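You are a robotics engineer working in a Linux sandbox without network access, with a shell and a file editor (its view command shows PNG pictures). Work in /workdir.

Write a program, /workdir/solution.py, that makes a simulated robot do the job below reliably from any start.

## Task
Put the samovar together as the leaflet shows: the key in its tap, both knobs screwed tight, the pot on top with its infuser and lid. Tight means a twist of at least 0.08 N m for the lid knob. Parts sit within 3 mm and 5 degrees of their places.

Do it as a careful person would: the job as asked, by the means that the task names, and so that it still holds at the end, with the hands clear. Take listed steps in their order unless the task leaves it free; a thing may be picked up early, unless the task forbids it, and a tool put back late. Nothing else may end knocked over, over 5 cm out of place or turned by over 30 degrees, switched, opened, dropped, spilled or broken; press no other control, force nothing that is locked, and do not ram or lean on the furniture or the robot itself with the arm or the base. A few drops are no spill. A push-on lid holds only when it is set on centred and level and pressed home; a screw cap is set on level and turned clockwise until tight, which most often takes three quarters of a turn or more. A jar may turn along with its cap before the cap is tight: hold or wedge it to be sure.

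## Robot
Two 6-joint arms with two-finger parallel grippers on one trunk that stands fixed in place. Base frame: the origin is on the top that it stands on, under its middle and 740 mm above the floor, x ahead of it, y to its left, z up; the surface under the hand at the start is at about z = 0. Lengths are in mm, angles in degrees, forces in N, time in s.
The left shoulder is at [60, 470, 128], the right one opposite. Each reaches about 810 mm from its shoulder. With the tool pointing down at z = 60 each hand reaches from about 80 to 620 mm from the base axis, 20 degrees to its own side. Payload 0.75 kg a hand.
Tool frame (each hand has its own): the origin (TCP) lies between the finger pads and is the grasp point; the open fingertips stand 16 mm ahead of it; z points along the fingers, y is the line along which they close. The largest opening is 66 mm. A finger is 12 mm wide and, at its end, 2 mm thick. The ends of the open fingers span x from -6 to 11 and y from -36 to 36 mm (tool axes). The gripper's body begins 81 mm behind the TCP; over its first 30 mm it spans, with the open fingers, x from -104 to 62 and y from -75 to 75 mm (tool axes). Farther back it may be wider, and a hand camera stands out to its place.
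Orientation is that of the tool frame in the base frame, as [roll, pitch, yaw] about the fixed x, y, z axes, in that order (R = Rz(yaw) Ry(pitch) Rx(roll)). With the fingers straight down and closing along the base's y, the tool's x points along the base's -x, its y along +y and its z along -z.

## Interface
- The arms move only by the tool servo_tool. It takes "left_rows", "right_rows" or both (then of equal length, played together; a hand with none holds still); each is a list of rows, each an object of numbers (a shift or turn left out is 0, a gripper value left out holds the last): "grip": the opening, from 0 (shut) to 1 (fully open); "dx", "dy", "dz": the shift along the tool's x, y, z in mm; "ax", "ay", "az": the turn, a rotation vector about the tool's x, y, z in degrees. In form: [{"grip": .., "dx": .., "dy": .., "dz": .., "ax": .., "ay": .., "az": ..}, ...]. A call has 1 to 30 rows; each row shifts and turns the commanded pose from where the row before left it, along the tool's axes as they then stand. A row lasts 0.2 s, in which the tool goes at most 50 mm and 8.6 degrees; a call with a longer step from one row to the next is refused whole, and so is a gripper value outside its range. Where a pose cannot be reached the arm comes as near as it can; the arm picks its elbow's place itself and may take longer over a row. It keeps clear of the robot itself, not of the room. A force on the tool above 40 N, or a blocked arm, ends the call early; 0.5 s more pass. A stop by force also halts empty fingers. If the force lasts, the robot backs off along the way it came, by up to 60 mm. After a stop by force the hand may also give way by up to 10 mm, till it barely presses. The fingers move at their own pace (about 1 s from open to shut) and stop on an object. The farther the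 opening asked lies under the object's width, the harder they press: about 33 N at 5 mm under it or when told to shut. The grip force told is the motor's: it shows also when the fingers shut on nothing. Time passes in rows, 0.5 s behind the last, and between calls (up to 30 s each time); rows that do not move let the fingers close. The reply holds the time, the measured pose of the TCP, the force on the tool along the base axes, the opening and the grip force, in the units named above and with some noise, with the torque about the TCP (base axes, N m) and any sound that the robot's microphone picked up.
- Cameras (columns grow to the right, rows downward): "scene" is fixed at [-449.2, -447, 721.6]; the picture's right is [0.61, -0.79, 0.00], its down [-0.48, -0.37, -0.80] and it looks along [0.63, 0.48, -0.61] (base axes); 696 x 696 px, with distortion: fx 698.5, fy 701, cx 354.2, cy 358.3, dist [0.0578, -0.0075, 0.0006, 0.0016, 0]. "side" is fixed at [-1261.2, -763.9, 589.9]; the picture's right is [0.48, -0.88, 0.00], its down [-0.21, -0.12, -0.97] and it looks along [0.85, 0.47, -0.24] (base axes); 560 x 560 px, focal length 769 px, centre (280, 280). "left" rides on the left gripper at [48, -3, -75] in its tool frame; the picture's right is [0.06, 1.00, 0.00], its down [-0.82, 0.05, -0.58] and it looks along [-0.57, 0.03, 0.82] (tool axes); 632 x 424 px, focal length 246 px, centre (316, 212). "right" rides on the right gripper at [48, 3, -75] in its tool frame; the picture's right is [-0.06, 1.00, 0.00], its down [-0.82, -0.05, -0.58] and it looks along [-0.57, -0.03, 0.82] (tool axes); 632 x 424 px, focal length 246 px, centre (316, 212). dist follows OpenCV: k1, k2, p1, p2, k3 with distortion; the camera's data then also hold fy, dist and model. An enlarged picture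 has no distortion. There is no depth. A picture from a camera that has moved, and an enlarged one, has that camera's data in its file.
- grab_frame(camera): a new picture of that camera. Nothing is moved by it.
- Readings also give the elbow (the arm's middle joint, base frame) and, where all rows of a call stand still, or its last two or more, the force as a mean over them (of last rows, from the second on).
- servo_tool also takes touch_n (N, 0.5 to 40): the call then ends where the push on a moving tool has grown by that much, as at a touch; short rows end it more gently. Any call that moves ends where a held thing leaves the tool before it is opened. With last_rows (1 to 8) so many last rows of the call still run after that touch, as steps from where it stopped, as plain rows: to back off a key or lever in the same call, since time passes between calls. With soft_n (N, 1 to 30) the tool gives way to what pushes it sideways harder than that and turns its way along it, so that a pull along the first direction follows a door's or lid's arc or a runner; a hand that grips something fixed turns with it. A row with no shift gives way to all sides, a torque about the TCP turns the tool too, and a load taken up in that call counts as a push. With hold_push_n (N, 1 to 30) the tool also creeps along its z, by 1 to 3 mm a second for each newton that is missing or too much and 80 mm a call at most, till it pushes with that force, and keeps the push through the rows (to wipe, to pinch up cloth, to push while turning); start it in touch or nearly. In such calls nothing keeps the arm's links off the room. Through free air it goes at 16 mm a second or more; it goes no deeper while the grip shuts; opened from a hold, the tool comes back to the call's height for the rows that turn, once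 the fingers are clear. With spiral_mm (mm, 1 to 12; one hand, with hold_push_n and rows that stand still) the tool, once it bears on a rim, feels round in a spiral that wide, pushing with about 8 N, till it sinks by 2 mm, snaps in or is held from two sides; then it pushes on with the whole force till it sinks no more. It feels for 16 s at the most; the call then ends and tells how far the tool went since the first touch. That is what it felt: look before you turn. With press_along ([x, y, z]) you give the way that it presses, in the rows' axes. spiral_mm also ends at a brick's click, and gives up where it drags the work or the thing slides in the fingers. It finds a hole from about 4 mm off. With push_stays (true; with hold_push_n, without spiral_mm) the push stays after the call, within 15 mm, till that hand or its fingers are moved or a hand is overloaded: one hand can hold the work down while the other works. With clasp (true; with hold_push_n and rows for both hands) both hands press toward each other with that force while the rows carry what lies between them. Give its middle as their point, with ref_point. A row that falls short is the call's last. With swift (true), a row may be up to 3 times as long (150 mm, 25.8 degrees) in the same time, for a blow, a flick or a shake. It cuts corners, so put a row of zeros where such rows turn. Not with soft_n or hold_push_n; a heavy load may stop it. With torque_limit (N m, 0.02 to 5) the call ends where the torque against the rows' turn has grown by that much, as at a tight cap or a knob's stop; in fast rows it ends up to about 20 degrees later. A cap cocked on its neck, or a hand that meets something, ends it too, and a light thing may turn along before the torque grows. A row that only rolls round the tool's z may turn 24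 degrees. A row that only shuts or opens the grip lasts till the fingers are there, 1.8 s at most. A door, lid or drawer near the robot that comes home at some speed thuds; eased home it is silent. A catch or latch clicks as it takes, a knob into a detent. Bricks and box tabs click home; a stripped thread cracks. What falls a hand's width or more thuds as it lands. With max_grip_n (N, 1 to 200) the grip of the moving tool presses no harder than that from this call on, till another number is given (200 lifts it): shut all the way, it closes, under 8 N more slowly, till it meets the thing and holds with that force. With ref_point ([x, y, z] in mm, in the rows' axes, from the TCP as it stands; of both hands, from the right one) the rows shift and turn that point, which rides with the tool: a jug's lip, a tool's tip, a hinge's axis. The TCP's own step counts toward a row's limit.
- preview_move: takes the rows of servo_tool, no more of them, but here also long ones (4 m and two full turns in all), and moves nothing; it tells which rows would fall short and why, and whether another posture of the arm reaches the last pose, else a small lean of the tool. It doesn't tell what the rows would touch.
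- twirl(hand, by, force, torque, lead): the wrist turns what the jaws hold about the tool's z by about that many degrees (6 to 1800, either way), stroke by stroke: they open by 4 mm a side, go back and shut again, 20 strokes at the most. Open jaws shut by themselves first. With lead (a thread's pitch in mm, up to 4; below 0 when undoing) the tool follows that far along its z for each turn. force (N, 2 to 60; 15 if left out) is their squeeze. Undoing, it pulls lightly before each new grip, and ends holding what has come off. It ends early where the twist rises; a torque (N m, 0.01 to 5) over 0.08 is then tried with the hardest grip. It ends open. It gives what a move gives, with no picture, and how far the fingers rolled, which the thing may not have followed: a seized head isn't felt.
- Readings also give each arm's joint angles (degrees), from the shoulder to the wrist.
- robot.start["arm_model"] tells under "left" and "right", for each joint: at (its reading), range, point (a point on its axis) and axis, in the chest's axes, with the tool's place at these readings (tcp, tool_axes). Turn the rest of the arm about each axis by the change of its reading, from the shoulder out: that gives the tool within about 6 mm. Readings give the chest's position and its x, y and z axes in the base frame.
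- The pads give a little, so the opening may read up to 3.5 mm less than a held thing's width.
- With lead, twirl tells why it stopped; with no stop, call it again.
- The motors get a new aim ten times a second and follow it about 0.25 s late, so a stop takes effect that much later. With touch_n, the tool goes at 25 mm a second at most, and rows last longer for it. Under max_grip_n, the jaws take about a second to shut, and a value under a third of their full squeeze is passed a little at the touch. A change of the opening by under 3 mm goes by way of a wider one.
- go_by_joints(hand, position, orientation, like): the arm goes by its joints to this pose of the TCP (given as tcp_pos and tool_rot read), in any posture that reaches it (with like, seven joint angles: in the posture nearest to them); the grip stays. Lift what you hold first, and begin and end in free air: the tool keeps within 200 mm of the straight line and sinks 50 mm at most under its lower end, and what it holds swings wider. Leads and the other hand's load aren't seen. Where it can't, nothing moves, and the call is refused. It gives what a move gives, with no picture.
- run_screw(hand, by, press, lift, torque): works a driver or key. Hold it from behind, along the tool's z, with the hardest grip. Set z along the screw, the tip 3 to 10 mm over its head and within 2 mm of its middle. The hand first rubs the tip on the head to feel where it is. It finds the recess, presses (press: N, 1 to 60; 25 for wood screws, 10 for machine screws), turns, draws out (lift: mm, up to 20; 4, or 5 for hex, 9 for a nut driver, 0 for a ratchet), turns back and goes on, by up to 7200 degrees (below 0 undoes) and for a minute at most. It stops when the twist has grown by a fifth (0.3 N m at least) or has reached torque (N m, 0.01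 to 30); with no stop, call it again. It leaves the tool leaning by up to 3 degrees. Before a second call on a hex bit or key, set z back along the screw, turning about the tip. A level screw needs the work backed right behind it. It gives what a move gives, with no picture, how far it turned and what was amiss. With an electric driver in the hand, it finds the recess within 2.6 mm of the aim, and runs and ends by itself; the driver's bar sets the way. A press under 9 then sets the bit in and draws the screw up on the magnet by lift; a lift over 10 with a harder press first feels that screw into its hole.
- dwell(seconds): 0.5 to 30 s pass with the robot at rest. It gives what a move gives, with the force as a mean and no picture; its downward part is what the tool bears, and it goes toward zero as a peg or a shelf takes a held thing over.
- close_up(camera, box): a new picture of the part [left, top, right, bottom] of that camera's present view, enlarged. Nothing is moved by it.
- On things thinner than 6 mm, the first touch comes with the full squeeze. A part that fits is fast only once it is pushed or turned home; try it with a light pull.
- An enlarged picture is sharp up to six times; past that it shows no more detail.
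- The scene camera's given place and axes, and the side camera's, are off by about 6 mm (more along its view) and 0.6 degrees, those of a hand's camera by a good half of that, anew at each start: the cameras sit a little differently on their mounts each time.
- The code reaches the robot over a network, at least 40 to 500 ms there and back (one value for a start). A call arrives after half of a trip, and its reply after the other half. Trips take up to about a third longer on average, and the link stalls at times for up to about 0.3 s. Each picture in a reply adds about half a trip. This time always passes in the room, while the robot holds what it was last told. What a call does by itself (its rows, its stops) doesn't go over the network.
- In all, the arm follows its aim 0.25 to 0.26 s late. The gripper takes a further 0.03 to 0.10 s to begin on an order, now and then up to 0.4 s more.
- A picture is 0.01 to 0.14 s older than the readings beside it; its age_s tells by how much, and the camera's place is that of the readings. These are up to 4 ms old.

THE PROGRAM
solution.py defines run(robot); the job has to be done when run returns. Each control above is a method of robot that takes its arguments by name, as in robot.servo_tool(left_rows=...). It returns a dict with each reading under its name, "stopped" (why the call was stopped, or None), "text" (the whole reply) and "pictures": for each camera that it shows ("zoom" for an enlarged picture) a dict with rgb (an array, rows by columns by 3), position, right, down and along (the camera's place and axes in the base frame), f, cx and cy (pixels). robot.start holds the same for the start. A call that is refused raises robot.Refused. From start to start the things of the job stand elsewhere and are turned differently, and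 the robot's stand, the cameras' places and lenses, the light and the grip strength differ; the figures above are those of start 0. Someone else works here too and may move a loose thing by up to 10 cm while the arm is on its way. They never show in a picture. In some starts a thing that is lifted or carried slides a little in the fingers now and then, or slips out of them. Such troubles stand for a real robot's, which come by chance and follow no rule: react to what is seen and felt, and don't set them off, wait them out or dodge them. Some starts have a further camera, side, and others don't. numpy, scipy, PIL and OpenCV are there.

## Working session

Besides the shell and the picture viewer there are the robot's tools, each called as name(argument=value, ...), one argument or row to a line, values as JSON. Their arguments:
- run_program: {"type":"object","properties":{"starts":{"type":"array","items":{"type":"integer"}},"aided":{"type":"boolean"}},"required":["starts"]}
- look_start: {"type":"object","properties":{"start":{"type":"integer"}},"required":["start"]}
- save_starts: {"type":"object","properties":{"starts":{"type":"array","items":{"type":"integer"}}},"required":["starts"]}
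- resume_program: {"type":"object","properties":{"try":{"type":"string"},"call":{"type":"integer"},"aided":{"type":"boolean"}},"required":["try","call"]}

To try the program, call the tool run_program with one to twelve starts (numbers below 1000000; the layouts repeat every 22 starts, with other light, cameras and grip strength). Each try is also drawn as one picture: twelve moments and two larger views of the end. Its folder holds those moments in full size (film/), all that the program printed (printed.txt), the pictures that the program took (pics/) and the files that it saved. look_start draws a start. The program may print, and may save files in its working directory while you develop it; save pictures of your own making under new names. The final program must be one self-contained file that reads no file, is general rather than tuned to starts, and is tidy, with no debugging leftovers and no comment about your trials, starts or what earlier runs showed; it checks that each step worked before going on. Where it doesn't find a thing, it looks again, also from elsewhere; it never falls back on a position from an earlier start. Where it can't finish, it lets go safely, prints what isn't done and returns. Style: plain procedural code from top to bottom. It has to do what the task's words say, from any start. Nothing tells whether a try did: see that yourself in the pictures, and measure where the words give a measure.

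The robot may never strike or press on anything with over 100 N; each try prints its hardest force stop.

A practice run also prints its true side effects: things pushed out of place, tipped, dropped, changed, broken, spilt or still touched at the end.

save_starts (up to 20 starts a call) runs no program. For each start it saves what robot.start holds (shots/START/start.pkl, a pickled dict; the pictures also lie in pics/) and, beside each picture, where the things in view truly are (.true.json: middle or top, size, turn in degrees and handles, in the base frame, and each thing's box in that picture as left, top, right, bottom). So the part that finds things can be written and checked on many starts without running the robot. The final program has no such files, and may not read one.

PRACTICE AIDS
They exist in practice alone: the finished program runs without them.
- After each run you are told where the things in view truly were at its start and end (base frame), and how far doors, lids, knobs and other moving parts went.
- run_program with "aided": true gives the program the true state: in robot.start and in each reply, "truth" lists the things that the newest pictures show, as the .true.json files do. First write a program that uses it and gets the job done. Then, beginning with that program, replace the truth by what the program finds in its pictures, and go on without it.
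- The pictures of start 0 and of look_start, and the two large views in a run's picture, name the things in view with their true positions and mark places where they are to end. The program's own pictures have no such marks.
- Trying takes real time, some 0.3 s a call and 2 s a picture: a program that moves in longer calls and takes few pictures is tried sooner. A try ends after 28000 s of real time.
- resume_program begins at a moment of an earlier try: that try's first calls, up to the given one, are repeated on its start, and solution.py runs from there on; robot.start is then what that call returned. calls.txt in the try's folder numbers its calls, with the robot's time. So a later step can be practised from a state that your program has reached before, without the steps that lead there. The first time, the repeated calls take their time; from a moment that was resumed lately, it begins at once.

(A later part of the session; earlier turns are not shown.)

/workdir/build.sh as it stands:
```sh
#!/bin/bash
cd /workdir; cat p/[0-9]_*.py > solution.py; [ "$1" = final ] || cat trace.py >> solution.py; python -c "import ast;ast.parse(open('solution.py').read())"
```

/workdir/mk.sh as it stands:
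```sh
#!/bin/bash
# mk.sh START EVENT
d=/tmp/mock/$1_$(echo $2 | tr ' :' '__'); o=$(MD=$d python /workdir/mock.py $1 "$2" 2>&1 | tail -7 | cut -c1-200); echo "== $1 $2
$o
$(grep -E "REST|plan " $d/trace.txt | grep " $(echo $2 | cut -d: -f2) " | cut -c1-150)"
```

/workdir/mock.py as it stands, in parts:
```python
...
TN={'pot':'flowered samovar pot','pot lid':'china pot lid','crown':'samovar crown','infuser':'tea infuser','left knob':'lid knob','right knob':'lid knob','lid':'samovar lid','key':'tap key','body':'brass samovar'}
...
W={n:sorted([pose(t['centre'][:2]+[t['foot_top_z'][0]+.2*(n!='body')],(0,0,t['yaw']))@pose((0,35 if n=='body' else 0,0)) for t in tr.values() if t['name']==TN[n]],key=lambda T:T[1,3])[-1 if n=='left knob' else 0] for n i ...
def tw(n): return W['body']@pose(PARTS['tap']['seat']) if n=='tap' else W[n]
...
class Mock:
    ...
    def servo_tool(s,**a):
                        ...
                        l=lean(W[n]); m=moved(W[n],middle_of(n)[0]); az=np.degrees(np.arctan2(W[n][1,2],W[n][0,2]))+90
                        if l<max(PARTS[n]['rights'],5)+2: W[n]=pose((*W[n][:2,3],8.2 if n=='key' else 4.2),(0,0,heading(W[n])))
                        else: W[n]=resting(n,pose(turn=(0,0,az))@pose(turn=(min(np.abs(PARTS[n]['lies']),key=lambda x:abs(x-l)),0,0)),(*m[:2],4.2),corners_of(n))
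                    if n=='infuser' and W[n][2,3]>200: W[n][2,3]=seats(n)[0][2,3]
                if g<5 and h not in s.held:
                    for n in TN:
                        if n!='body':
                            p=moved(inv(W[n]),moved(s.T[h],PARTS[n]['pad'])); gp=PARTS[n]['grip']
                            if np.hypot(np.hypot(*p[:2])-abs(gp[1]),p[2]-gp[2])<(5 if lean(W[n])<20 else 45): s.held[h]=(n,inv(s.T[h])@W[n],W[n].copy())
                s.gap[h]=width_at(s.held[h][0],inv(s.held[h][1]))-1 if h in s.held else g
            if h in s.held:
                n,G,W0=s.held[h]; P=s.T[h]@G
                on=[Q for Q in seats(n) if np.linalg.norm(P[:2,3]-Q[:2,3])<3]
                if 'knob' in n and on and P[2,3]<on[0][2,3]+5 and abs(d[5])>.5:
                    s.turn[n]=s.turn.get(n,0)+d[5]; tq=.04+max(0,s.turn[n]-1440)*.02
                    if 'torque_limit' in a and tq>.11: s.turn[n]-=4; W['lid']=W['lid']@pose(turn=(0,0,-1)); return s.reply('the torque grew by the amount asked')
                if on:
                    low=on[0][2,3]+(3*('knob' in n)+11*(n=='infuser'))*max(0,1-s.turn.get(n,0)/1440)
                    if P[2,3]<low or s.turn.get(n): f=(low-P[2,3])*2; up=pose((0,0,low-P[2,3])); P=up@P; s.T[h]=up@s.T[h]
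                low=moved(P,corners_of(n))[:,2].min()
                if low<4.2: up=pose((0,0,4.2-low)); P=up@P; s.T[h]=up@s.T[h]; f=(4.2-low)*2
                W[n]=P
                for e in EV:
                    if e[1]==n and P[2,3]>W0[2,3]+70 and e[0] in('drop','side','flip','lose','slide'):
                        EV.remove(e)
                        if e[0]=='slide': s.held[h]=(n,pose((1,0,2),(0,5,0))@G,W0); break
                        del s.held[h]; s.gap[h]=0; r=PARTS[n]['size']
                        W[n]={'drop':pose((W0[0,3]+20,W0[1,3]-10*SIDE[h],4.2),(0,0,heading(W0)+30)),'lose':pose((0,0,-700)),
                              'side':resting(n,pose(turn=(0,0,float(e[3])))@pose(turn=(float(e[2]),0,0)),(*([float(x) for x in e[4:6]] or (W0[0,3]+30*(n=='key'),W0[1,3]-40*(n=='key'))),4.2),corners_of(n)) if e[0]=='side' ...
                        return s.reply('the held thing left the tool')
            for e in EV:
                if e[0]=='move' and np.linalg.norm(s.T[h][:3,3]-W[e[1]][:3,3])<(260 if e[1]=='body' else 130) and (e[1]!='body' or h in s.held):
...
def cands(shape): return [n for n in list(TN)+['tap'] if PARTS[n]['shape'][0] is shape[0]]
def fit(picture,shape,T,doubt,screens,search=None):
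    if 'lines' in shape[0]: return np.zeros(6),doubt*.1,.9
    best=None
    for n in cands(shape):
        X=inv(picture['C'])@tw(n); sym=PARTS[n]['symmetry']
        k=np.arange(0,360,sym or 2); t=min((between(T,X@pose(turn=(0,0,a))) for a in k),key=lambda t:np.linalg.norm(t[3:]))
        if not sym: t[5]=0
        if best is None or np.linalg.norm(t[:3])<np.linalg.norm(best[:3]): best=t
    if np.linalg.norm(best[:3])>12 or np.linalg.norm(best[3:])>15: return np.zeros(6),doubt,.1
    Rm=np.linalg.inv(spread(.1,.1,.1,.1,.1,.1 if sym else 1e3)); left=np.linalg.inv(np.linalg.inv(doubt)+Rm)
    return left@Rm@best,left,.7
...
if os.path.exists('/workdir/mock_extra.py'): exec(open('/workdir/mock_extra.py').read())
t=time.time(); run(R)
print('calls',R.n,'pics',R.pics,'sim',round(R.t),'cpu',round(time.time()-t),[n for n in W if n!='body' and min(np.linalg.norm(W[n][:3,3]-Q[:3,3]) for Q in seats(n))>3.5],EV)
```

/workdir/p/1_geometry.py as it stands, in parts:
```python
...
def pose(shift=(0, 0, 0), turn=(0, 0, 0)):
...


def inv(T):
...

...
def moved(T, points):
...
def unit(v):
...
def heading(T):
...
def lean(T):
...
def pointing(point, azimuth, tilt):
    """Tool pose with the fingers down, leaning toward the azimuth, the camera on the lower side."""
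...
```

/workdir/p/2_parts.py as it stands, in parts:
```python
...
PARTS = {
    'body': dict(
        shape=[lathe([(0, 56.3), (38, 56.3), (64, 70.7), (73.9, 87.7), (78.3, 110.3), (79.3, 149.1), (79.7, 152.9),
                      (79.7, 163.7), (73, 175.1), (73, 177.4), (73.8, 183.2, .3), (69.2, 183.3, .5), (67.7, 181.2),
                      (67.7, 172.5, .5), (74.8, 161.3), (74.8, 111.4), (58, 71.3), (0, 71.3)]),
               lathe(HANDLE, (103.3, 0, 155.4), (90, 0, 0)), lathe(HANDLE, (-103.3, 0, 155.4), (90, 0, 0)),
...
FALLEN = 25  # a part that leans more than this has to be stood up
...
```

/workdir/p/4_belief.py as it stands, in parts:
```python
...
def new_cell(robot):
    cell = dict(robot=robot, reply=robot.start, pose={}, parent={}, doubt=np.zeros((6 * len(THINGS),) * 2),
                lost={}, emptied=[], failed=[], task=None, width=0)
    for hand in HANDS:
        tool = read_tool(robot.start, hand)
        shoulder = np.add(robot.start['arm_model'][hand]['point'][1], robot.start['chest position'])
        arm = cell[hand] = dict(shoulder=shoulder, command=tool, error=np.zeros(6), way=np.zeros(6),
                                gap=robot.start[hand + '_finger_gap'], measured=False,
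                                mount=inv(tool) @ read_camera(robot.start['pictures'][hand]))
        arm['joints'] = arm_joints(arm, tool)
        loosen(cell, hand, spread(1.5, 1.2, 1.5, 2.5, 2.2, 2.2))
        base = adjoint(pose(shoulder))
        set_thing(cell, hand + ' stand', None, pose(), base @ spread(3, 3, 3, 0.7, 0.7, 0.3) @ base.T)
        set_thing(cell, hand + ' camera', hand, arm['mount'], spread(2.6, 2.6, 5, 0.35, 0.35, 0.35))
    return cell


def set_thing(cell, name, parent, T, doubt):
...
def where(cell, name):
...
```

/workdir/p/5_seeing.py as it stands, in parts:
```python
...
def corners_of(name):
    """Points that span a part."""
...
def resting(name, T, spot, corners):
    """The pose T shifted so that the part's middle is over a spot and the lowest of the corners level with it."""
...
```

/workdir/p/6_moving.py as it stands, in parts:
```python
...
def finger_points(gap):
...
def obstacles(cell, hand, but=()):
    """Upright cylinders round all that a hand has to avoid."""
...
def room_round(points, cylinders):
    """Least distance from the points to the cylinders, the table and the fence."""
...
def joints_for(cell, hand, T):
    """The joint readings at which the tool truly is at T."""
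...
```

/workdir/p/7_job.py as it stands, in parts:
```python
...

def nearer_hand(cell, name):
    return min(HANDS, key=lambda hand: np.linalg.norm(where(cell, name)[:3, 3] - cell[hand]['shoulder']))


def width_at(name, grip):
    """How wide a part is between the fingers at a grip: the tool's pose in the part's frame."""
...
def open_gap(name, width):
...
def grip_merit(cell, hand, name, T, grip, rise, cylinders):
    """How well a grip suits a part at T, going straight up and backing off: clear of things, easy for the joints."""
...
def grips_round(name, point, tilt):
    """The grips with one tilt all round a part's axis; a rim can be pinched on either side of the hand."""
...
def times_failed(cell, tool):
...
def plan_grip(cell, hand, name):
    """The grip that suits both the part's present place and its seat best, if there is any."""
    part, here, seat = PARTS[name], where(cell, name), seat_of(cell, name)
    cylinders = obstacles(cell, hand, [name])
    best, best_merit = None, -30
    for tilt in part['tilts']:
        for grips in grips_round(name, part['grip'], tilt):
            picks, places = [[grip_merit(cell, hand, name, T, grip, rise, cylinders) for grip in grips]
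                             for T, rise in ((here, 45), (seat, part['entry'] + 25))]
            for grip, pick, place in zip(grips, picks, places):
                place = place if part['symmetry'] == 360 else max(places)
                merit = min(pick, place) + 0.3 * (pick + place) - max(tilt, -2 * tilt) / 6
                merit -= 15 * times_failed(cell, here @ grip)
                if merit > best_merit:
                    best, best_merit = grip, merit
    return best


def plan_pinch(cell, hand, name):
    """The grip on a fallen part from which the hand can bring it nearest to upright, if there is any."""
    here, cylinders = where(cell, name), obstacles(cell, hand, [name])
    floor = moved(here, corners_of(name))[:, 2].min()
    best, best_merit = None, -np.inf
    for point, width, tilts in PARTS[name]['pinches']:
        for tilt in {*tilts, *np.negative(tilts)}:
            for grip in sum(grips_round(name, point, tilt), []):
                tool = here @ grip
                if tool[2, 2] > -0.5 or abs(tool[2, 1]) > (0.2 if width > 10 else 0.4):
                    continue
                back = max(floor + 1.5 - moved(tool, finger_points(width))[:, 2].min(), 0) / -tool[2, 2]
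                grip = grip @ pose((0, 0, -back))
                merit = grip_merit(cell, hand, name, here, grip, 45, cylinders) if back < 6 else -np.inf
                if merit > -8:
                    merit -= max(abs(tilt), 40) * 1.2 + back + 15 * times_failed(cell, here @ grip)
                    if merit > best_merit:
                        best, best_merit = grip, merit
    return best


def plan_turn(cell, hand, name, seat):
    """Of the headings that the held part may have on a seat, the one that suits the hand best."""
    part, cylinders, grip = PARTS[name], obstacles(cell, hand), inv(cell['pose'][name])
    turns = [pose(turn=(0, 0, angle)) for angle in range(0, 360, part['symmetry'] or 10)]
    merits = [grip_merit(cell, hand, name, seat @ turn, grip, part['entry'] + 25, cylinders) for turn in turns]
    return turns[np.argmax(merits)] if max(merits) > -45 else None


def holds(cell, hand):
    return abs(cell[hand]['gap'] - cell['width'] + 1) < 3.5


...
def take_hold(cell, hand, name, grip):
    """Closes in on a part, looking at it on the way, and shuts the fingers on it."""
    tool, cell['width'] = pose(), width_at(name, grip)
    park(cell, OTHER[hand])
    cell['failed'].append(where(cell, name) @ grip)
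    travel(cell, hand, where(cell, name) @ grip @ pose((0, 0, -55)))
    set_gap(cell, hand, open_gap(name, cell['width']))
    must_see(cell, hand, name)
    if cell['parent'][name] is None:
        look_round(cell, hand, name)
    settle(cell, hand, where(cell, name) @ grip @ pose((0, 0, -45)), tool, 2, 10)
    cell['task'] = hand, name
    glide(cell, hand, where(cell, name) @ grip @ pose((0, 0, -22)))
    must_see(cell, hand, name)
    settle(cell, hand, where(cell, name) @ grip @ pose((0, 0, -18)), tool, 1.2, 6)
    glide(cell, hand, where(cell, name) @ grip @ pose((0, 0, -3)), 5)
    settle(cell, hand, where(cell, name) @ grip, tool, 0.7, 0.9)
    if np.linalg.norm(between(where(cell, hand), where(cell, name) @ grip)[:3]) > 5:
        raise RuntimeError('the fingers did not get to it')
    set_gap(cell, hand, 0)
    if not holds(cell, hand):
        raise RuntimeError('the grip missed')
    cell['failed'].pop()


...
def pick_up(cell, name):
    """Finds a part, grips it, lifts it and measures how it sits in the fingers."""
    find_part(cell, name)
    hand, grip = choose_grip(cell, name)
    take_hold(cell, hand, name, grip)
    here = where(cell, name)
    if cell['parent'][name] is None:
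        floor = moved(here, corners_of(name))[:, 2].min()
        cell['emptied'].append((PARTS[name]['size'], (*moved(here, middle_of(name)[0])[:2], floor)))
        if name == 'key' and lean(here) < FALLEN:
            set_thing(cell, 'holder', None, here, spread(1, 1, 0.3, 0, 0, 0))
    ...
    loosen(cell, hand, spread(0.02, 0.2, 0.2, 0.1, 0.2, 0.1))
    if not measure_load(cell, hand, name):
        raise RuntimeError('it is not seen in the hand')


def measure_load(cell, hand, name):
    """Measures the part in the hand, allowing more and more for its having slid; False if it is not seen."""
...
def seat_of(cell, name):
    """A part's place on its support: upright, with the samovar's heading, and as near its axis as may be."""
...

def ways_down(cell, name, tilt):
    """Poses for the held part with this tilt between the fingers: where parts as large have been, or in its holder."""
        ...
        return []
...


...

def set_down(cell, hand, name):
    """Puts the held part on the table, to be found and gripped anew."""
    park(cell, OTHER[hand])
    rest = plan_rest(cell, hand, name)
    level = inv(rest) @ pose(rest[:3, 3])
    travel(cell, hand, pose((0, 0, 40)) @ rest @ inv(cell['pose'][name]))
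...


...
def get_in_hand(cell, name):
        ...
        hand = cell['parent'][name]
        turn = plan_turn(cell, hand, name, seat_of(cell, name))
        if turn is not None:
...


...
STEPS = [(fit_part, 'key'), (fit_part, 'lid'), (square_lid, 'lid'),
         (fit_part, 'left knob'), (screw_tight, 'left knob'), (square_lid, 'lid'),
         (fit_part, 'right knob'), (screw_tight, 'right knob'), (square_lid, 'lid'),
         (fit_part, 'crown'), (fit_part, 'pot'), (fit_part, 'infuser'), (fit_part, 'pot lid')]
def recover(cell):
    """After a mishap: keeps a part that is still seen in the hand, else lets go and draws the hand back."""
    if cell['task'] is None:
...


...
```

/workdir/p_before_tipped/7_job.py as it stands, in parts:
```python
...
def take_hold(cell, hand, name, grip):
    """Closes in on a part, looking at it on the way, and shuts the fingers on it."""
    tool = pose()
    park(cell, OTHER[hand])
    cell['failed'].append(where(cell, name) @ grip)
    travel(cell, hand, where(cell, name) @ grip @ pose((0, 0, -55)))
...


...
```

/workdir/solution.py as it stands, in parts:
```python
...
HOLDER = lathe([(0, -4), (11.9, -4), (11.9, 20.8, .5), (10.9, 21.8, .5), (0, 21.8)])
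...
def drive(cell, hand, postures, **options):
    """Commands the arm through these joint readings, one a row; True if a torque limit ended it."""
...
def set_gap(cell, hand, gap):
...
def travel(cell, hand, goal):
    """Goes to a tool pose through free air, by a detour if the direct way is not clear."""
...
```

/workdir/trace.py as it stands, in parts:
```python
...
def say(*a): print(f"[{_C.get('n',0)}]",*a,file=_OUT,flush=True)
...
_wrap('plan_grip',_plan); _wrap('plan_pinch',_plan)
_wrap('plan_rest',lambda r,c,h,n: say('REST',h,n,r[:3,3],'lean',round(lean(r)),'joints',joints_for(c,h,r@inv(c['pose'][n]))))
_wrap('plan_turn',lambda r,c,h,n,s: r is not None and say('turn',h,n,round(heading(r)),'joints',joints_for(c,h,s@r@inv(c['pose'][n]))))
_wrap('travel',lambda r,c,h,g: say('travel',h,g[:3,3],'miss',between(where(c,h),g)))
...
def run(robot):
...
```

```bash
cd /workdir; cat > /tmp/ed.py <<'EOF'
class F:
    def __init__(s,p): s.p=p; s.s=open(p).read()
    def rep(s,a,b,count=1):
        assert a in s.s, a
        s.s=s.s.replace(a,b) if count==0 else s.s.replace(a,b,count); return s
    def between(s,a,b,new):
        i=s.s.index(a); j=s.s.index(b,i); s.s=s.s[:i]+new+s.s[j:]; return s
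    def save(s): open(s.p,'w').write(s.s)
EOF
cp /tmp/ed.py /workdir/ed.py; python - <<'EOF'
from ed import F
f=F('p/7_job.py')
f.rep('''def nearer_hand(''','''FEASIBLE = -8  # the least merit of a grip that is tried


def nearer_hand(''')
f.rep('''                merit -= 15 * times_failed(cell, here @ grip)
                if merit > best_merit:
''','''                merit -= 15 * times_failed(cell, here @ grip)
                if merit > best_merit and place > 0:
''')
f.between("def plan_pinch(","def holds(",'''def plan_pinch(cell, hand, name):
    """A grip on a fallen part from which the hand can seat it or stand it up, or else at least move it."""
    here, cylinders = where(cell, name), obstacles(cell, hand, [name])
    floor, options = moved(here, corners_of(name))[:, 2].min(), []
    for point, width, tilts in PARTS[name]['pinches']:
        for tilt in {*tilts, *np.negative(tilts)}:
            for grip in sum(grips_round(name, point, tilt), []):
                tool = here @ grip
                if tool[2, 2] < -0.5 and abs(tool[2, 1]) < (0.2 if width > 10 else 0.4):
                    back = max(floor + 1.5 - moved(tool, finger_points(width))[:, 2].min(), 0) / -tool[2, 2]
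                    grip = grip @ pose((0, 0, -back))
                    merit = grip_merit(cell, hand, name, here, grip, 45, cylinders)
                    if merit > FEASIBLE and back < 6:
                        options.append((max(abs(tilt), 40) + back + 15 * times_failed(cell, here @ grip) - merit, grip))
    grips = [grip for _, grip in sorted(options, key=lambda option: option[0])]
    for grip in grips[:12]:
        if plan_turn(cell, hand, name, grip) is not None or plan_rest(cell, hand, name, grip, [0]) is not None:
            return grip
    return grips[0] if grips else None


def plan_turn(cell, hand, name, grip):
    """Of the headings that a part may have on its seat, the one that suits the hand best, if any does."""
    part, cylinders, seat = PARTS[name], obstacles(cell, hand, [name]), seat_of(cell, name)
    turns = [pose(turn=(0, 0, angle)) for angle in range(0, 360, part['symmetry'] or 10)]
    merits = [grip_merit(cell, hand, name, seat @ turn, grip, part['entry'] + 25, cylinders) for turn in turns]
    return turns[np.argmax(merits)] if max(merits) > FEASIBLE else None


''')
f.rep("return abs(cell[hand]['gap'] - cell['width'] + 1) < 3.5","return abs(cell[hand]['gap'] - cell['width'] + 1) < min(3.5, cell['width'] / 2)")
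f.between("def ways_down(","def set_down(",'''def ways_down(cell, name, grip, tilt):
    """Poses for a part with this tilt between the fingers: where parts as large have been, or in its holder."""
    part, corners = PARTS[name], corners_of(name)
    turns = [pose(turn=(0, 0, a)) @ pose(turn=tilt * unit(grip[:3, 1] * (1, 1, 0))) for a in range(0, 360, 15)]
    if name == 'key' and tilt == 0 and 'holder' in cell['pose']:
        return [pose(where(cell, 'holder')[:3, 3]) @ turn for turn in turns]
    if abs(tilt) > part['rights'] and min(abs(abs(tilt) - np.abs(part['lies']))) > 12:
        return []
    return [resting(name, turn, spot, corners) for size, spot in cell['emptied'] if size >= part['size']
            for turn in turns if (turn @ grip)[2, 2] < -0.4]


def plan_rest(cell, hand, name, grip, tilts):
    """A free pose on the table for a part, with the first of the tilts that the hand can give it, if any."""
    part, corners = PARTS[name], corners_of(name)[::5]
    for tilt in tilts:
        cylinders = obstacles(cell, hand, [name] + ['holder'] * (name == 'key' and tilt == 0))
        best, best_merit = None, -np.inf
        for T in ways_down(cell, name, grip, tilt):
            merit = grip_merit(cell, hand, name, T, grip, 45, cylinders)
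            if merit > FEASIBLE and room_round(moved(T, corners) + (0, 0, 20), cylinders) > 10:
                if abs(tilt) > max(part['rights'], FALLEN):
                    for turn, slant in ((0, 40), (180, -30)):
                        tool = pointing(moved(T, part['grip']), np.degrees(np.arctan2(*-T[1::-1, 2])) + turn, slant)
                        merit += max(grip_merit(cell, hand, name, T, inv(T) @ tool, 45, cylinders), -30)
                if merit > best_merit:
                    best, best_merit = T, merit
        if best is not None:
            return best


''')
f.rep('''    rest = plan_rest(cell, hand, name)
''','''    rest = plan_rest(cell, hand, name, inv(cell['pose'][name]), sorted(range(-175, 181, 5), key=abs))
    if rest is None:
        raise RuntimeError('there is no place to put it down')
''')
f.rep("plan_turn(cell, hand, name, seat_of(cell, name))","plan_turn(cell, hand, name, inv(cell['pose'][name]))")
f.rep('''            if not measure_load(cell, hand, name):
                set_down(cell, hand, name)
            return
''','''            cell['mishaps'] += 1
            if not measure_load(cell, hand, name) or cell['mishaps'] > 1:
                set_down(cell, hand, name)
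            return
''')
f.rep('''    """After a mishap: keeps a part that is still seen in the hand, else lets go and draws the hand back."""''','''    """After a mishap: goes on once with a part that is still seen in the hand, else puts it down or lets go."""''')
f.rep("    tool, cell['width'] = pose(), width_at(name, grip)\n","    tool = pose()\n    cell.update(width=width_at(name, grip), mishaps=0)\n")
f.save()
F('p/4_belief.py').rep("task=None, width=0)","task=None, width=0, mishaps=0)").save()
f=F('trace.py')
f.rep("lambda r,c,h,n,s: r is not None and say('turn',h,n,round(heading(r)),'joints',joints_for(c,h,s@r@inv(c['pose'][n])))","lambda r,c,h,n,g: r is not None and say('turn',h,n,round(heading(r)),'joints',joints_for(c,h,seat_of(c,n)@r@g))")
f.rep("lambda r,c,h,n: say('REST',h,n,r[:3,3],'lean',round(lean(r)),'joints',joints_for(c,h,r@inv(c['pose'][n])))","lambda r,c,h,n,g,t: len(t)>1 and r is not None and say('REST',h,n,r[:3,3],'lean',round(lean(r)),'joints',joints_for(c,h,r@g))")
f.save()
f=F('mock.py')
f.rep("<(5 if lean(W[n])<20 else 45)","<(5 if lean(W[n])<20 else 50)")
f.rep("if e[1]==n and P[2,3]>W0[2,3]+70","if (e[1]==n or e[1]=='knob' and 'knob' in n) and P[2,3]>W0[2,3]+70")
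f.rep("t=time.time(); run(R)","""if os.environ.get('ONLY'):
    n=EV[0][1].replace('knob','left knob'); order=[m for st_,m in STEPS if st_ is fit_part]; _pp=prepare
    STEPS[:]=[(fit_part,n)]
    def prepare(c):
        new='body' not in c['pose']; _pp(c)
        for m in order[:order.index(n)]*new:
            if 'knob' in m and 'knob' in n: continue
            k=min((k for k in TN if TN[k]==TN[m]),key=lambda k:np.linalg.norm(W[k][:3,3]-where(c,m)[:3,3]))
            c['emptied'].append((PARTS[m]['size'],(*W[k][:2,3],4.2)))
            if m=='key': set_thing(c,'holder',None,where(c,m),np.eye(6))
            set_thing(c,m,PARTS[m]['support'],pose(PARTS[m]['seat']),np.eye(6)*.1); W[k]=tw(PARTS[m]['support'])@pose(PARTS[m]['seat'])
t=time.time(); run(R)""")
f.save()
EOF
sed -i 's/grep " $(echo $2 | cut -d: -f2) " | cut -c1-150/cut -c1-150 | head -12/; s/MD=$d python/ONLY=1 MD=$d python/' mk.sh; ./build.sh; printf '%s\n' "side:key:99:40" "side:key:99:220:140:100"  "side:pot:66:100" "side:knob:84:200" "side:knob:180:0" "side:crown:180:0" "side:infuser:83:300" "side:infuser:180:300" "side:pot lid:134:20" "side:knob:141:20:330:-150"| xargs -d '\n' -P 2 -n1 ./mk.sh 0
```

```text
== 0 side:key:99:40
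  File "solution.py", line 626, in match_part
  File "/workdir/mock.py", line 92, in fit
    if np.linalg.norm(best[:3])>12 or np.linalg.norm(best[3:])>15: return np.zeros(6),doubt,.1
                      ~~~~^^^^
TypeError: 'NoneType' object is not subscriptable

calls 73 pics 45 sim 159 cpu 10 ['pot', 'pot lid', 'crown', 'infuser', 'left knob', 'right knob', 'lid', 'key'] []
[41] plan left key tilt 0 tool 0 joints [-87.5   1.6 123.    0.   55.3  88.5]
[61] plan left key tilt -90 tool 9 joints [-77.4  21.  109.2  -4.9  57.9 155.5]
[74] REST left key [124.9 154.2  14.1] lean 90 joints [-83.2  12.2 119.8   0.   48.  -38.2]
[102] plan left key tilt -50 tool 49 joints [-115.3   12.3  143.4   86.9   45.4 -147. ]
[115] REST left key [ 74.  215.    8.2] lean 0 joints [-116.3   24.2  112.2   35.6   83.3   31.5]
== 0 side:key:99:220:140:100
  File "solution.py", line 626, in match_part
  File "/workdir/mock.py", line 92, in fit
    if np.linalg.norm(best[:3])>12 or np.linalg.norm(best[3:])>15: return np.zeros(6),doubt,.1
                      ~~~~^^^^
TypeError: 'NoneType' object is not subscriptable

calls 45 pics 43 sim 115 cpu 11 ['pot', 'pot lid', 'crown', 'infuser', 'left knob', 'right knob', 'lid', 'key'] []
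[41] plan left key tilt 0 tool 0 joints [-87.5   1.6 123.    0.   55.3  88.5]
[73] plan left key tilt -55 tool 44 joints [ -95.7   16.6  131.4   93.5   29.9 -130.4]
[85] REST left key [ 74.  215.    8.2] lean 0 joints [-117.7   27.5  111.1   37.3   86.5   29.2]
== 0 side:knob:84:200
left knob: the held thing left the tool
The samovar is put together.
calls 53 pics 48 sim 122 cpu 12 ['pot', 'pot lid', 'crown', 'infuser', 'left knob'] []
[41] plan left left knob tilt 0 tool 0 joints [-82.8  -5.3 136.2   0.   49.1   7.2]
[61] plan left left knob tilt -75 tool 9 joints [-85.7 -11.4 144.1   3.9  38.7 -18.5]
== 0 side:pot:66:100
pot: the held thing left the tool
The samovar is put together.
calls 96 pics 52 sim 192 cpu 15 ['pot lid', 'infuser'] []
[40] plan right pot tilt 30 tool 30 joints [ 35.7  -6.9 130.4  33.3  38.6 -66.4]
[61] plan right pot tilt 40 tool 26 joints [37.8 28.1 91.3 11.9 84.1 24.1]
[75] REST right pot [ 253.  -244.     4.2] lean 0 joints [  27.2   19.3  105.4   33.1   81.4 -135.6]
[102] plan right pot tilt 30 tool 30 joints [ 65.   -5.6 129.2 -35.2  41.6  73.6]
== 0 side:knob:180:0
left knob: the held thing left the tool
The samovar is put together.
calls 89 pics 55 sim 184 cpu 17 ['pot', 'pot lid', 'crown', 'infuser', 'left knob'] []
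[41] plan left left knob tilt 0 tool 0 joints [-82.8  -5.3 136.2   0.   49.1   7.2]
[61] plan left left knob tilt -130 tool 50 joints [-125.4   19.2  133.3   42.2   68.6 -156.1]
[74] REST left left knob [ 71.1 275.   13.9] lean 85 joints [-122.    14.4  134.8   41.2   65.5   28.6]
[103] plan left left knob tilt 45 tool 39 joints [-49.6  15.6 129.  -31.4  66.7 -28.8]
== 0 side:crown:180:0
crown: the held thing left the tool
The samovar is put together.
calls 96 pics 53 sim 193 cpu 20 ['pot', 'pot lid', 'infuser'] []
[40] plan right crown tilt 10 tool 10 joints [ 65.6  -5.3 134.4  12.6  48.  -77.6]
[60] plan right crown tilt -120 tool 60 joints [128.8  20.6 134.6 -43.9  76.9 160.4]
[73] REST right crown [  79.7 -274.7   35.1] lean 70 joints [106.3  25.1 116.3 -21.6  85.2 -17.5]
[100] plan right crown tilt 10 tool 10 joints [ 69.3  -6.5 135.4  10.9  45.2 -58. ]
== 0 side:infuser:83:300
infuser: the held thing left the tool
The samovar is put together.
calls 71 pics 46 sim 154 cpu 13 ['pot lid'] []
[40] plan right infuser tilt 30 tool 30 joints [ 88.1  21.8 106.3 -22.2  74.6 143.4]
[63] plan right infuser tilt 40 tool 43 joints [106.8   7.9 139.  -67.9  45.8 -48. ]
== 0 side:infuser:180:300
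infuser: the held thing left the tool
The samovar is put together.
calls 105 pics 53 sim 214 cpu 16 ['pot lid'] []
[40] plan right infuser tilt 30 tool 30 joints [ 88.1  21.8 106.3 -22.2  74.6 143.4]
[63] plan right infuser tilt -125 tool 55 joints [103.7  28.5 113.3 -47.3  78.  146.4]
[76] REST right infuser [ 234.  -233.    26.4] lean 80 joints [ 80.2  24.3 117.5 -46.6  66.1 -39.4]
[104] plan right infuser tilt 40 tool 43 joints [ 23.3  30.  105.2  34.2  76.6  35.5]
== 0 side:pot lid:134:20
pot lid: the held thing left the tool
The samovar is put together.
calls 56 pics 46 sim 137 cpu 13 [] []
[40] plan right pot lid tilt 30 tool 30 joints [  26.2    5.8  131.2   27.7   63.6 -140.8]
[60] plan right pot lid tilt -85 tool 51 joints [   9.6   15.6  135.7   46.4   68.3 -139.5]
== 0 side:knob:141:20:330:-150
left knob: the held thing left the tool
The samovar is put together.
calls 142 pics 78 sim 297 cpu 23 ['pot', 'pot lid', 'crown', 'infuser', 'left knob'] []
[41] plan left left knob tilt 0 tool 0 joints [-82.8  -5.3 136.2   0.   49.1   7.2]
[98] plan right left knob tilt -95 tool 48 joints [  27.9   40.6   91.4   49.9   70.6 -117.1]
[110] REST right left knob [ 343.5 -150.    11.7] lean 75 joints [43.4 41.1 77.1 14.  77.  38.4]
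[137] plan right left knob tilt 90 tool 6 joints [  48.5   34.    87.3    5.1   62.7 -134. ]
[150] REST right left knob [ 318.4 -156.9   11.7] lean 75 joints [ 52.2  26.3 100.6  -8.9  39.5  28.4]
[177] plan right left knob tilt 55 tool 29 joints [45.7 53.4 58.3  7.6 96.3 14.6]
```

```bash
cd /workdir; python - <<'EOF'
from ed import F
f=F('p/7_job.py')
f.rep('''    turns = [pose(turn=(0, 0, angle)) for angle in range(0, 360, part['symmetry'] or 10)]
''','''    if width_at(name, grip) != part['pinches'][0][1] or lean(grip) < 117:
        return None
    turns = [pose(turn=(0, 0, angle)) for angle in range(0, 360, part['symmetry'] or 10)]
''').save()
f=F('mock.py')
f.rep("    best=None\n    for n in cands(shape):","    if shape[0] is HOLDER: return np.zeros(6),doubt,.7\n    best=None\n    for n in cands(shape):").save()
EOF
cat > drop_test.py <<'EOF'


# ---- development only: lets chosen parts fall during their carry
STEPS=[s for s in STEPS if s[0] is fit_part]
_DROP={}
_bh,_tv,_at=bring_home,travel,attempt
def bring_home(cell,hand,name,turn):
    if not _DROP:
        st=cell['robot'].start; rng=_DROP['rng']=np.random.default_rng(int(abs(st['left_tcp_pos'][0]*10+st['right_tcp_pos'][1]*1000))+_SEED)
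        for n,p in _ODDS.items(): _DROP[n]=rng.uniform()<p
    if _DROP.get(name):
        _DROP[name]=False; real=drive; got=[]
        globals()['drive']=lambda c,h,ps,**k: got.extend(ps)
        try: travel(cell,hand,pose((0,0,PARTS[name]['entry']+25))@seat_of(cell,name)@turn@inv(cell['pose'][name]))
        finally: globals()['drive']=real
        k=int(_DROP['rng'].uniform(0,_UPTO)*(len(got)-3))+1; drive(cell,hand,got[:k]+[got[k-1]])
        set_gap(cell,hand,open_gap(name,cell['width'])); say('DROP',name,k,len(got),where(cell,name)[:3,3])
        raise RuntimeError('DROPPED')
    _bh(cell,hand,name,turn)
def attempt(cell,step,name,tries):
    ok=_at(cell,step,name,min(tries,4)); say('STEP',name,ok)
    return ok or name in('key','left knob','right knob','pot lid')
_SEED,_UPTO=0,0.5
_ODDS={'key':1,'left knob':.6,'right knob':.6,'crown':.6,'pot':.7,'infuser':.8,'pot lid':1}
EOF
./build.sh; printf '%s\n' "side:key:99:40" "side:knob:84:200"  "side:pot lid:134:20" "side:key:99:130:100:40" | xargs -d '\n' -P 2 -n1 ./mk.sh 0; cat drop_test.py >> solution.py; cat tr.sh
```

```text
== 0 side:key:99:40
key: the held thing left the tool
The samovar is put together.
calls 131 pics 58 sim 252 cpu 14 ['pot', 'pot lid', 'crown', 'infuser', 'left knob', 'right knob', 'lid'] []
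[41] plan left key tilt 0 tool 0 joints [-87.5   1.6 123.    0.   55.3  88.5]
[61] plan left key tilt -90 tool 9 joints [-77.4  21.  109.2  -4.9  57.9 155.5]
[74] REST left key [124.9 154.2  14.1] lean 90 joints [-83.2  12.2 119.8   0.   48.  -38.2]
[102] plan left key tilt -50 tool 49 joints [-115.3   12.3  143.4   86.9   45.4 -147. ]
[115] REST left key [ 74.  215.    8.2] lean 0 joints [-116.3   24.2  112.2   35.6   83.3   31.5]
[145] plan left key tilt 0 tool 0 joints [-87.5   1.7 122.9   0.   55.3  77.5]
== 0 side:knob:84:200
left knob: the held thing left the tool
The samovar is put together.
calls 86 pics 54 sim 177 cpu 15 ['pot', 'pot lid', 'crown', 'infuser', 'left knob'] []
[41] plan left left knob tilt 0 tool 0 joints [-82.8  -5.3 136.2   0.   49.1   7.2]
[61] plan left left knob tilt -75 tool 9 joints [-85.7 -11.4 144.1   3.9  38.7 -18.5]
[73] REST left left knob [231.7 285.8  11.7] lean 75 joints [-51.1   5.3 127.5  -0.   47.2 -81.1]
[100] plan left left knob tilt -40 tool 44 joints [ -83.9   19.1  126.7   44.9   64.1 -145.2]
== 0 side:pot lid:134:20
pot lid: the held thing left the tool
The samovar is put together.
calls 87 pics 52 sim 186 cpu 16 [] []
[40] plan right pot lid tilt 30 tool 30 joints [  26.2    5.8  131.2   27.7   63.6 -140.8]
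[60] plan right pot lid tilt -85 tool 51 joints [   9.6   15.6  135.7   46.4   68.3 -139.5]
[72] REST right pot lid [  95.8 -277.8   16.9] lean 40 joints [ 77.6  28.5 111.    1.8  85.5   1.7]
[99] plan right pot lid tilt 30 tool 30 joints [  54.4    6.   131.1   26.9   64.2 -142. ]
== 0 side:key:99:130:100:40
key: it was not found
key: it was not found
key: it was not found
key: it was not found
key: it was not found
Not done: key
calls 183 pics 180 sim 548 cpu 53 ['pot', 'pot lid', 'crown', 'infuser', 'left knob', 'right knob', 'lid', 'key'] []
[41] plan left key tilt 0 tool 0 joints [-87.5   1.6 123.    0.   55.3  88.5]
#!/bin/bash
# brief trace: tr.sh RUN START [regex] [width]
grep -E "SEAT|TROUBLE|lowered|!!|Error|${3:-XXXX}" runs/$1_start$2/trace.txt | grep -v "the torque grew" | cut -c1-${4:-200}
```

run_program(
  starts=[0,5,8,13],
  aided=true,
)

```text
start 0: the program ran to its end; ended at 1140 s after 632 calls; force stops 0; side effects: none; picture: runs/023_start0/film.png
truly, at the start (base frame, mm): brass samovar middle [208.0, 15.0, 92.0], turned -90.0 degrees; tap key middle [74.0, 215.0, 38.0], turned -86.0 degrees; samovar lid middle [220.0, 279.0, 26.0], turned -86.0 degrees; samovar crown middle [93.0, -288.0, 24.0], turned -86.0 degrees; flowered samovar pot middle [253.0, -244.0, 44.0], turned -86.0 degrees; tea infuser middle [142.0, -191.0, 26.0], turned -86.0 degrees; china pot lid middle [183.0, -315.0, 21.0], turned -86.0 degrees; lid knob middle [82.0, 330.0, 18.0], turned -86.0 degrees; lid knob middle [85.0, 275.0, 18.0], turned -86.0 degrees; samovar leaflet middle [488.0, 320.0, 133.0], turned -104.0 degrees; green tray middle [170.0, 276.0, 15.0], turned -86.0 degrees; green tray middle [171.0, -248.0, 7.0], turned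 -86.0 degrees
truly, at the end (base frame, mm): brass samovar middle [209.0, 15.0, 92.0], turned -90.0 degrees; tap key middle [129.0, 15.0, 110.0], turned -90.0 degrees; samovar lid middle [246.0, 15.0, 198.0], turned -91.0 degrees; samovar crown middle [245.0, 14.0, 217.0], turned 1.0 degrees; flowered samovar pot middle [204.0, -106.0, 45.0], turned -153.0 degrees; tea infuser middle [146.0, -170.0, 26.0], turned -86.0 degrees; china pot lid middle [186.0, -316.0, 21.0], turned -85.0 degrees; lid knob middle [74.0, 275.0, 18.0], turned 98.0 degrees; lid knob middle [246.0, 71.0, 203.0], turned -66.0 degrees; green tray middle [170.0, 276.0, 15.0], turned -87.0 degrees; green tray middle [171.0, -248.0, 7.0], turned -86.0 degrees; samovar leaflet middle [488.0, 320.0, 133.0], turned -104.0 degrees
key: DROPPED
left knob: DROPPED
right knob: it is no longer where it was
right knob: DROPPED
right knob: no clear way
right knob: no clear way
crown: DROPPED
crown: things beside it have been moved
pot: DROPPED
pot: no grip is in reach
pot: no grip is in reach
pot: no grip is in reach
Not done: pot, infuser, pot lid

start 5: the program ran to its end; ended at 355 s after 149 calls; force stops 0; side effects: urn lid is still touched; picture: runs/023_start5/film.png
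truly, at the start (base frame, mm): brass samovar middle [202.0, 2.0, 92.0], turned -88.0 degrees; tap key middle [34.0, 212.0, 38.0], turned -92.0 degrees; samovar lid middle [186.0, 262.0, 26.0], turned -92.0 degrees; samovar crown middle [75.0, -297.0, 24.0], turned -90.0 degrees; flowered samovar pot middle [237.0, -264.0, 44.0], turned -90.0 degrees; tea infuser middle [131.0, -204.0, 26.0], turned -90.0 degrees; china pot lid middle [163.0, -331.0, 21.0], turned -90.0 degrees; lid knob middle [52.0, 327.0, 18.0], turned -92.0 degrees; lid knob middle [51.0, 272.0, 18.0], turned -92.0 degrees; green tray middle [155.0, -262.0, 7.0], turned -90.0 degrees; green tray middle [136.0, 264.0, 15.0], turned -92.0 degrees; samovar leaflet middle [491.0, 345.0, 133.0], turned -94.0 degrees
truly, at the end (base frame, mm): brass samovar middle [198.0, -1.0, 93.0], turned -87.0 degrees; tap key middle [34.0, 211.0, 38.0], turned -92.0 degrees; samovar lid middle [232.0, -6.0, 203.0], turned 101.0 degrees; samovar crown middle [75.0, -297.0, 24.0], turned -90.0 degrees; flowered samovar pot middle [237.0, -264.0, 44.0], turned -90.0 degrees; tea infuser middle [131.0, -204.0, 26.0], turned -90.0 degrees; china pot lid middle [163.0, -331.0, 21.0], turned -90.0 degrees; lid knob middle [52.0, 326.0, 18.0], turned -92.0 degrees; lid knob middle [51.0, 271.0, 18.0], turned -92.0 degrees; green tray middle [155.0, -262.0, 7.0], turned -90.0 degrees; green tray middle [135.0, 264.0, 15.0], turned -92.0 degrees
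key: things beside it have been moved
key: things beside it have been moved
key: the grip missed
key: it is no longer where it was
lid: things beside it have been moved
lid: things beside it have been moved
lid: things beside it have been moved
lid: the samovar is no longer where it was
left: no clear way
left: no clear way
left: no clear way
right: no clear way
right: no clear way
right: no clear way
Not done: lid, left knob, right knob, crown, pot, infuser, pot lid

start 8: the program ran to its end; ended at 473 s after 254 calls; force stops 0; side effects: none; picture: runs/023_start8/film.png
truly, at the start (base frame, mm): brass samovar middle [201.0, 11.0, 92.0], turned -93.0 degrees; tap key middle [54.0, 208.0, 38.0], turned -93.0 degrees; samovar lid middle [206.0, 255.0, 26.0], turned -93.0 degrees; samovar crown middle [70.0, -274.0, 24.0], turned -96.0 degrees; flowered samovar pot middle [234.0, -258.0, 44.0], turned -96.0 degrees; tea infuser middle [134.0, -188.0, 26.0], turned -96.0 degrees; china pot lid middle [154.0, -316.0, 21.0], turned -96.0 degrees; lid knob middle [75.0, 322.0, 18.0], turned -93.0 degrees; lid knob middle [72.0, 267.0, 18.0], turned -93.0 degrees; samovar leaflet middle [520.0, 302.0, 133.0], turned -72.0 degrees; green tray middle [156.0, 257.0, 15.0], turned -93.0 degrees; green tray middle [153.0, -248.0, 7.0], turned -96.0 degrees
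truly, at the end (base frame, mm): brass samovar middle [196.0, -78.0, 102.0], turned -95.0 degrees; tap key middle [155.0, 74.0, 9.0], turned -8.0 degrees; samovar lid middle [206.0, 256.0, 26.0], turned -91.0 degrees; samovar crown middle [70.0, -274.0, 24.0], turned -96.0 degrees; flowered samovar pot middle [237.0, -253.0, 48.0], turned -100.0 degrees; tea infuser middle [134.0, -188.0, 26.0], turned -96.0 degrees; china pot lid middle [154.0, -316.0, 21.0], turned -96.0 degrees; lid knob middle [75.0, 324.0, 18.0], turned -93.0 degrees; lid knob middle [72.0, 269.0, 18.0], turned -93.0 degrees; green tray middle [157.0, 259.0, 15.0], turned -93.0 degrees; green tray middle [153.0, -248.0, 7.0], turned -96.0 degrees; samovar leaflet middle [520.0, 302.0, 133.0], turned -72.0 degrees
key: DROPPED
key: no grip is in reach
key: no grip is in reach
key: no grip is in reach
lid: it is not seen in the hand
lid: the samovar is no longer where it was
lid: the samovar was not found
lid: the samovar was not found
Not done: lid, left knob, right knob, crown, pot, infuser, pot lid

start 13: the program ran to its end; ended at 2931 s after 1269 calls; force stops 0; side effects: none; picture: runs/023_start13/film.png
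truly, at the start (base frame, mm): brass samovar middle [201.0, 33.0, 92.0], turned -87.0 degrees; tap key middle [25.0, 234.0, 38.0], turned -87.0 degrees; samovar lid middle [172.0, 296.0, 26.0], turned -87.0 degrees; samovar crown middle [109.0, -324.0, 24.0], turned -73.0 degrees; flowered samovar pot middle [255.0, -245.0, 44.0], turned -73.0 degrees; tea infuser middle [135.0, -219.0, 26.0], turned -73.0 degrees; china pot lid middle [203.0, -330.0, 21.0], turned -73.0 degrees; lid knob middle [34.0, 350.0, 18.0], turned -87.0 degrees; lid knob middle [37.0, 295.0, 18.0], turned -87.0 degrees; samovar leaflet middle [474.0, 308.0, 133.0], turned -90.0 degrees; green tray middle [122.0, 294.0, 15.0], turned -87.0 degrees; green tray middle [176.0, -267.0, 7.0], turned -73.0 degrees
truly, at the end (base frame, mm): brass samovar middle [201.0, 33.0, 92.0], turned -87.0 degrees; tap key middle [31.0, 207.0, 34.0], turned -61.0 degrees; samovar lid middle [238.0, 36.0, 198.0], turned -87.0 degrees; samovar crown middle [132.0, -263.0, 39.0], turned -2.0 degrees; flowered samovar pot middle [255.0, -245.0, 44.0], turned -73.0 degrees; tea infuser middle [140.0, -207.0, 26.0], turned -83.0 degrees; china pot lid middle [203.0, -330.0, 21.0], turned -73.0 degrees; lid knob middle [241.0, -19.0, 203.0], turned 87.0 degrees; lid knob middle [235.0, 92.0, 203.0], turned 120.0 degrees; green tray middle [176.0, -267.0, 7.0], turned -73.0 degrees; green tray middle [123.0, 296.0, 15.0], turned -88.0 degrees; samovar leaflet middle [474.0, 308.0, 133.0], turned -90.0 degrees
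key: DROPPED
key: it was not found
key: it was not found
key: it was not found
left knob: DROPPED
right knob: the fingers did not get to it
crown: DROPPED
crown: it was not found
crown: no grip is in reach
crown: no grip is in reach
Not done: crown, pot, infuser, pot lid
```

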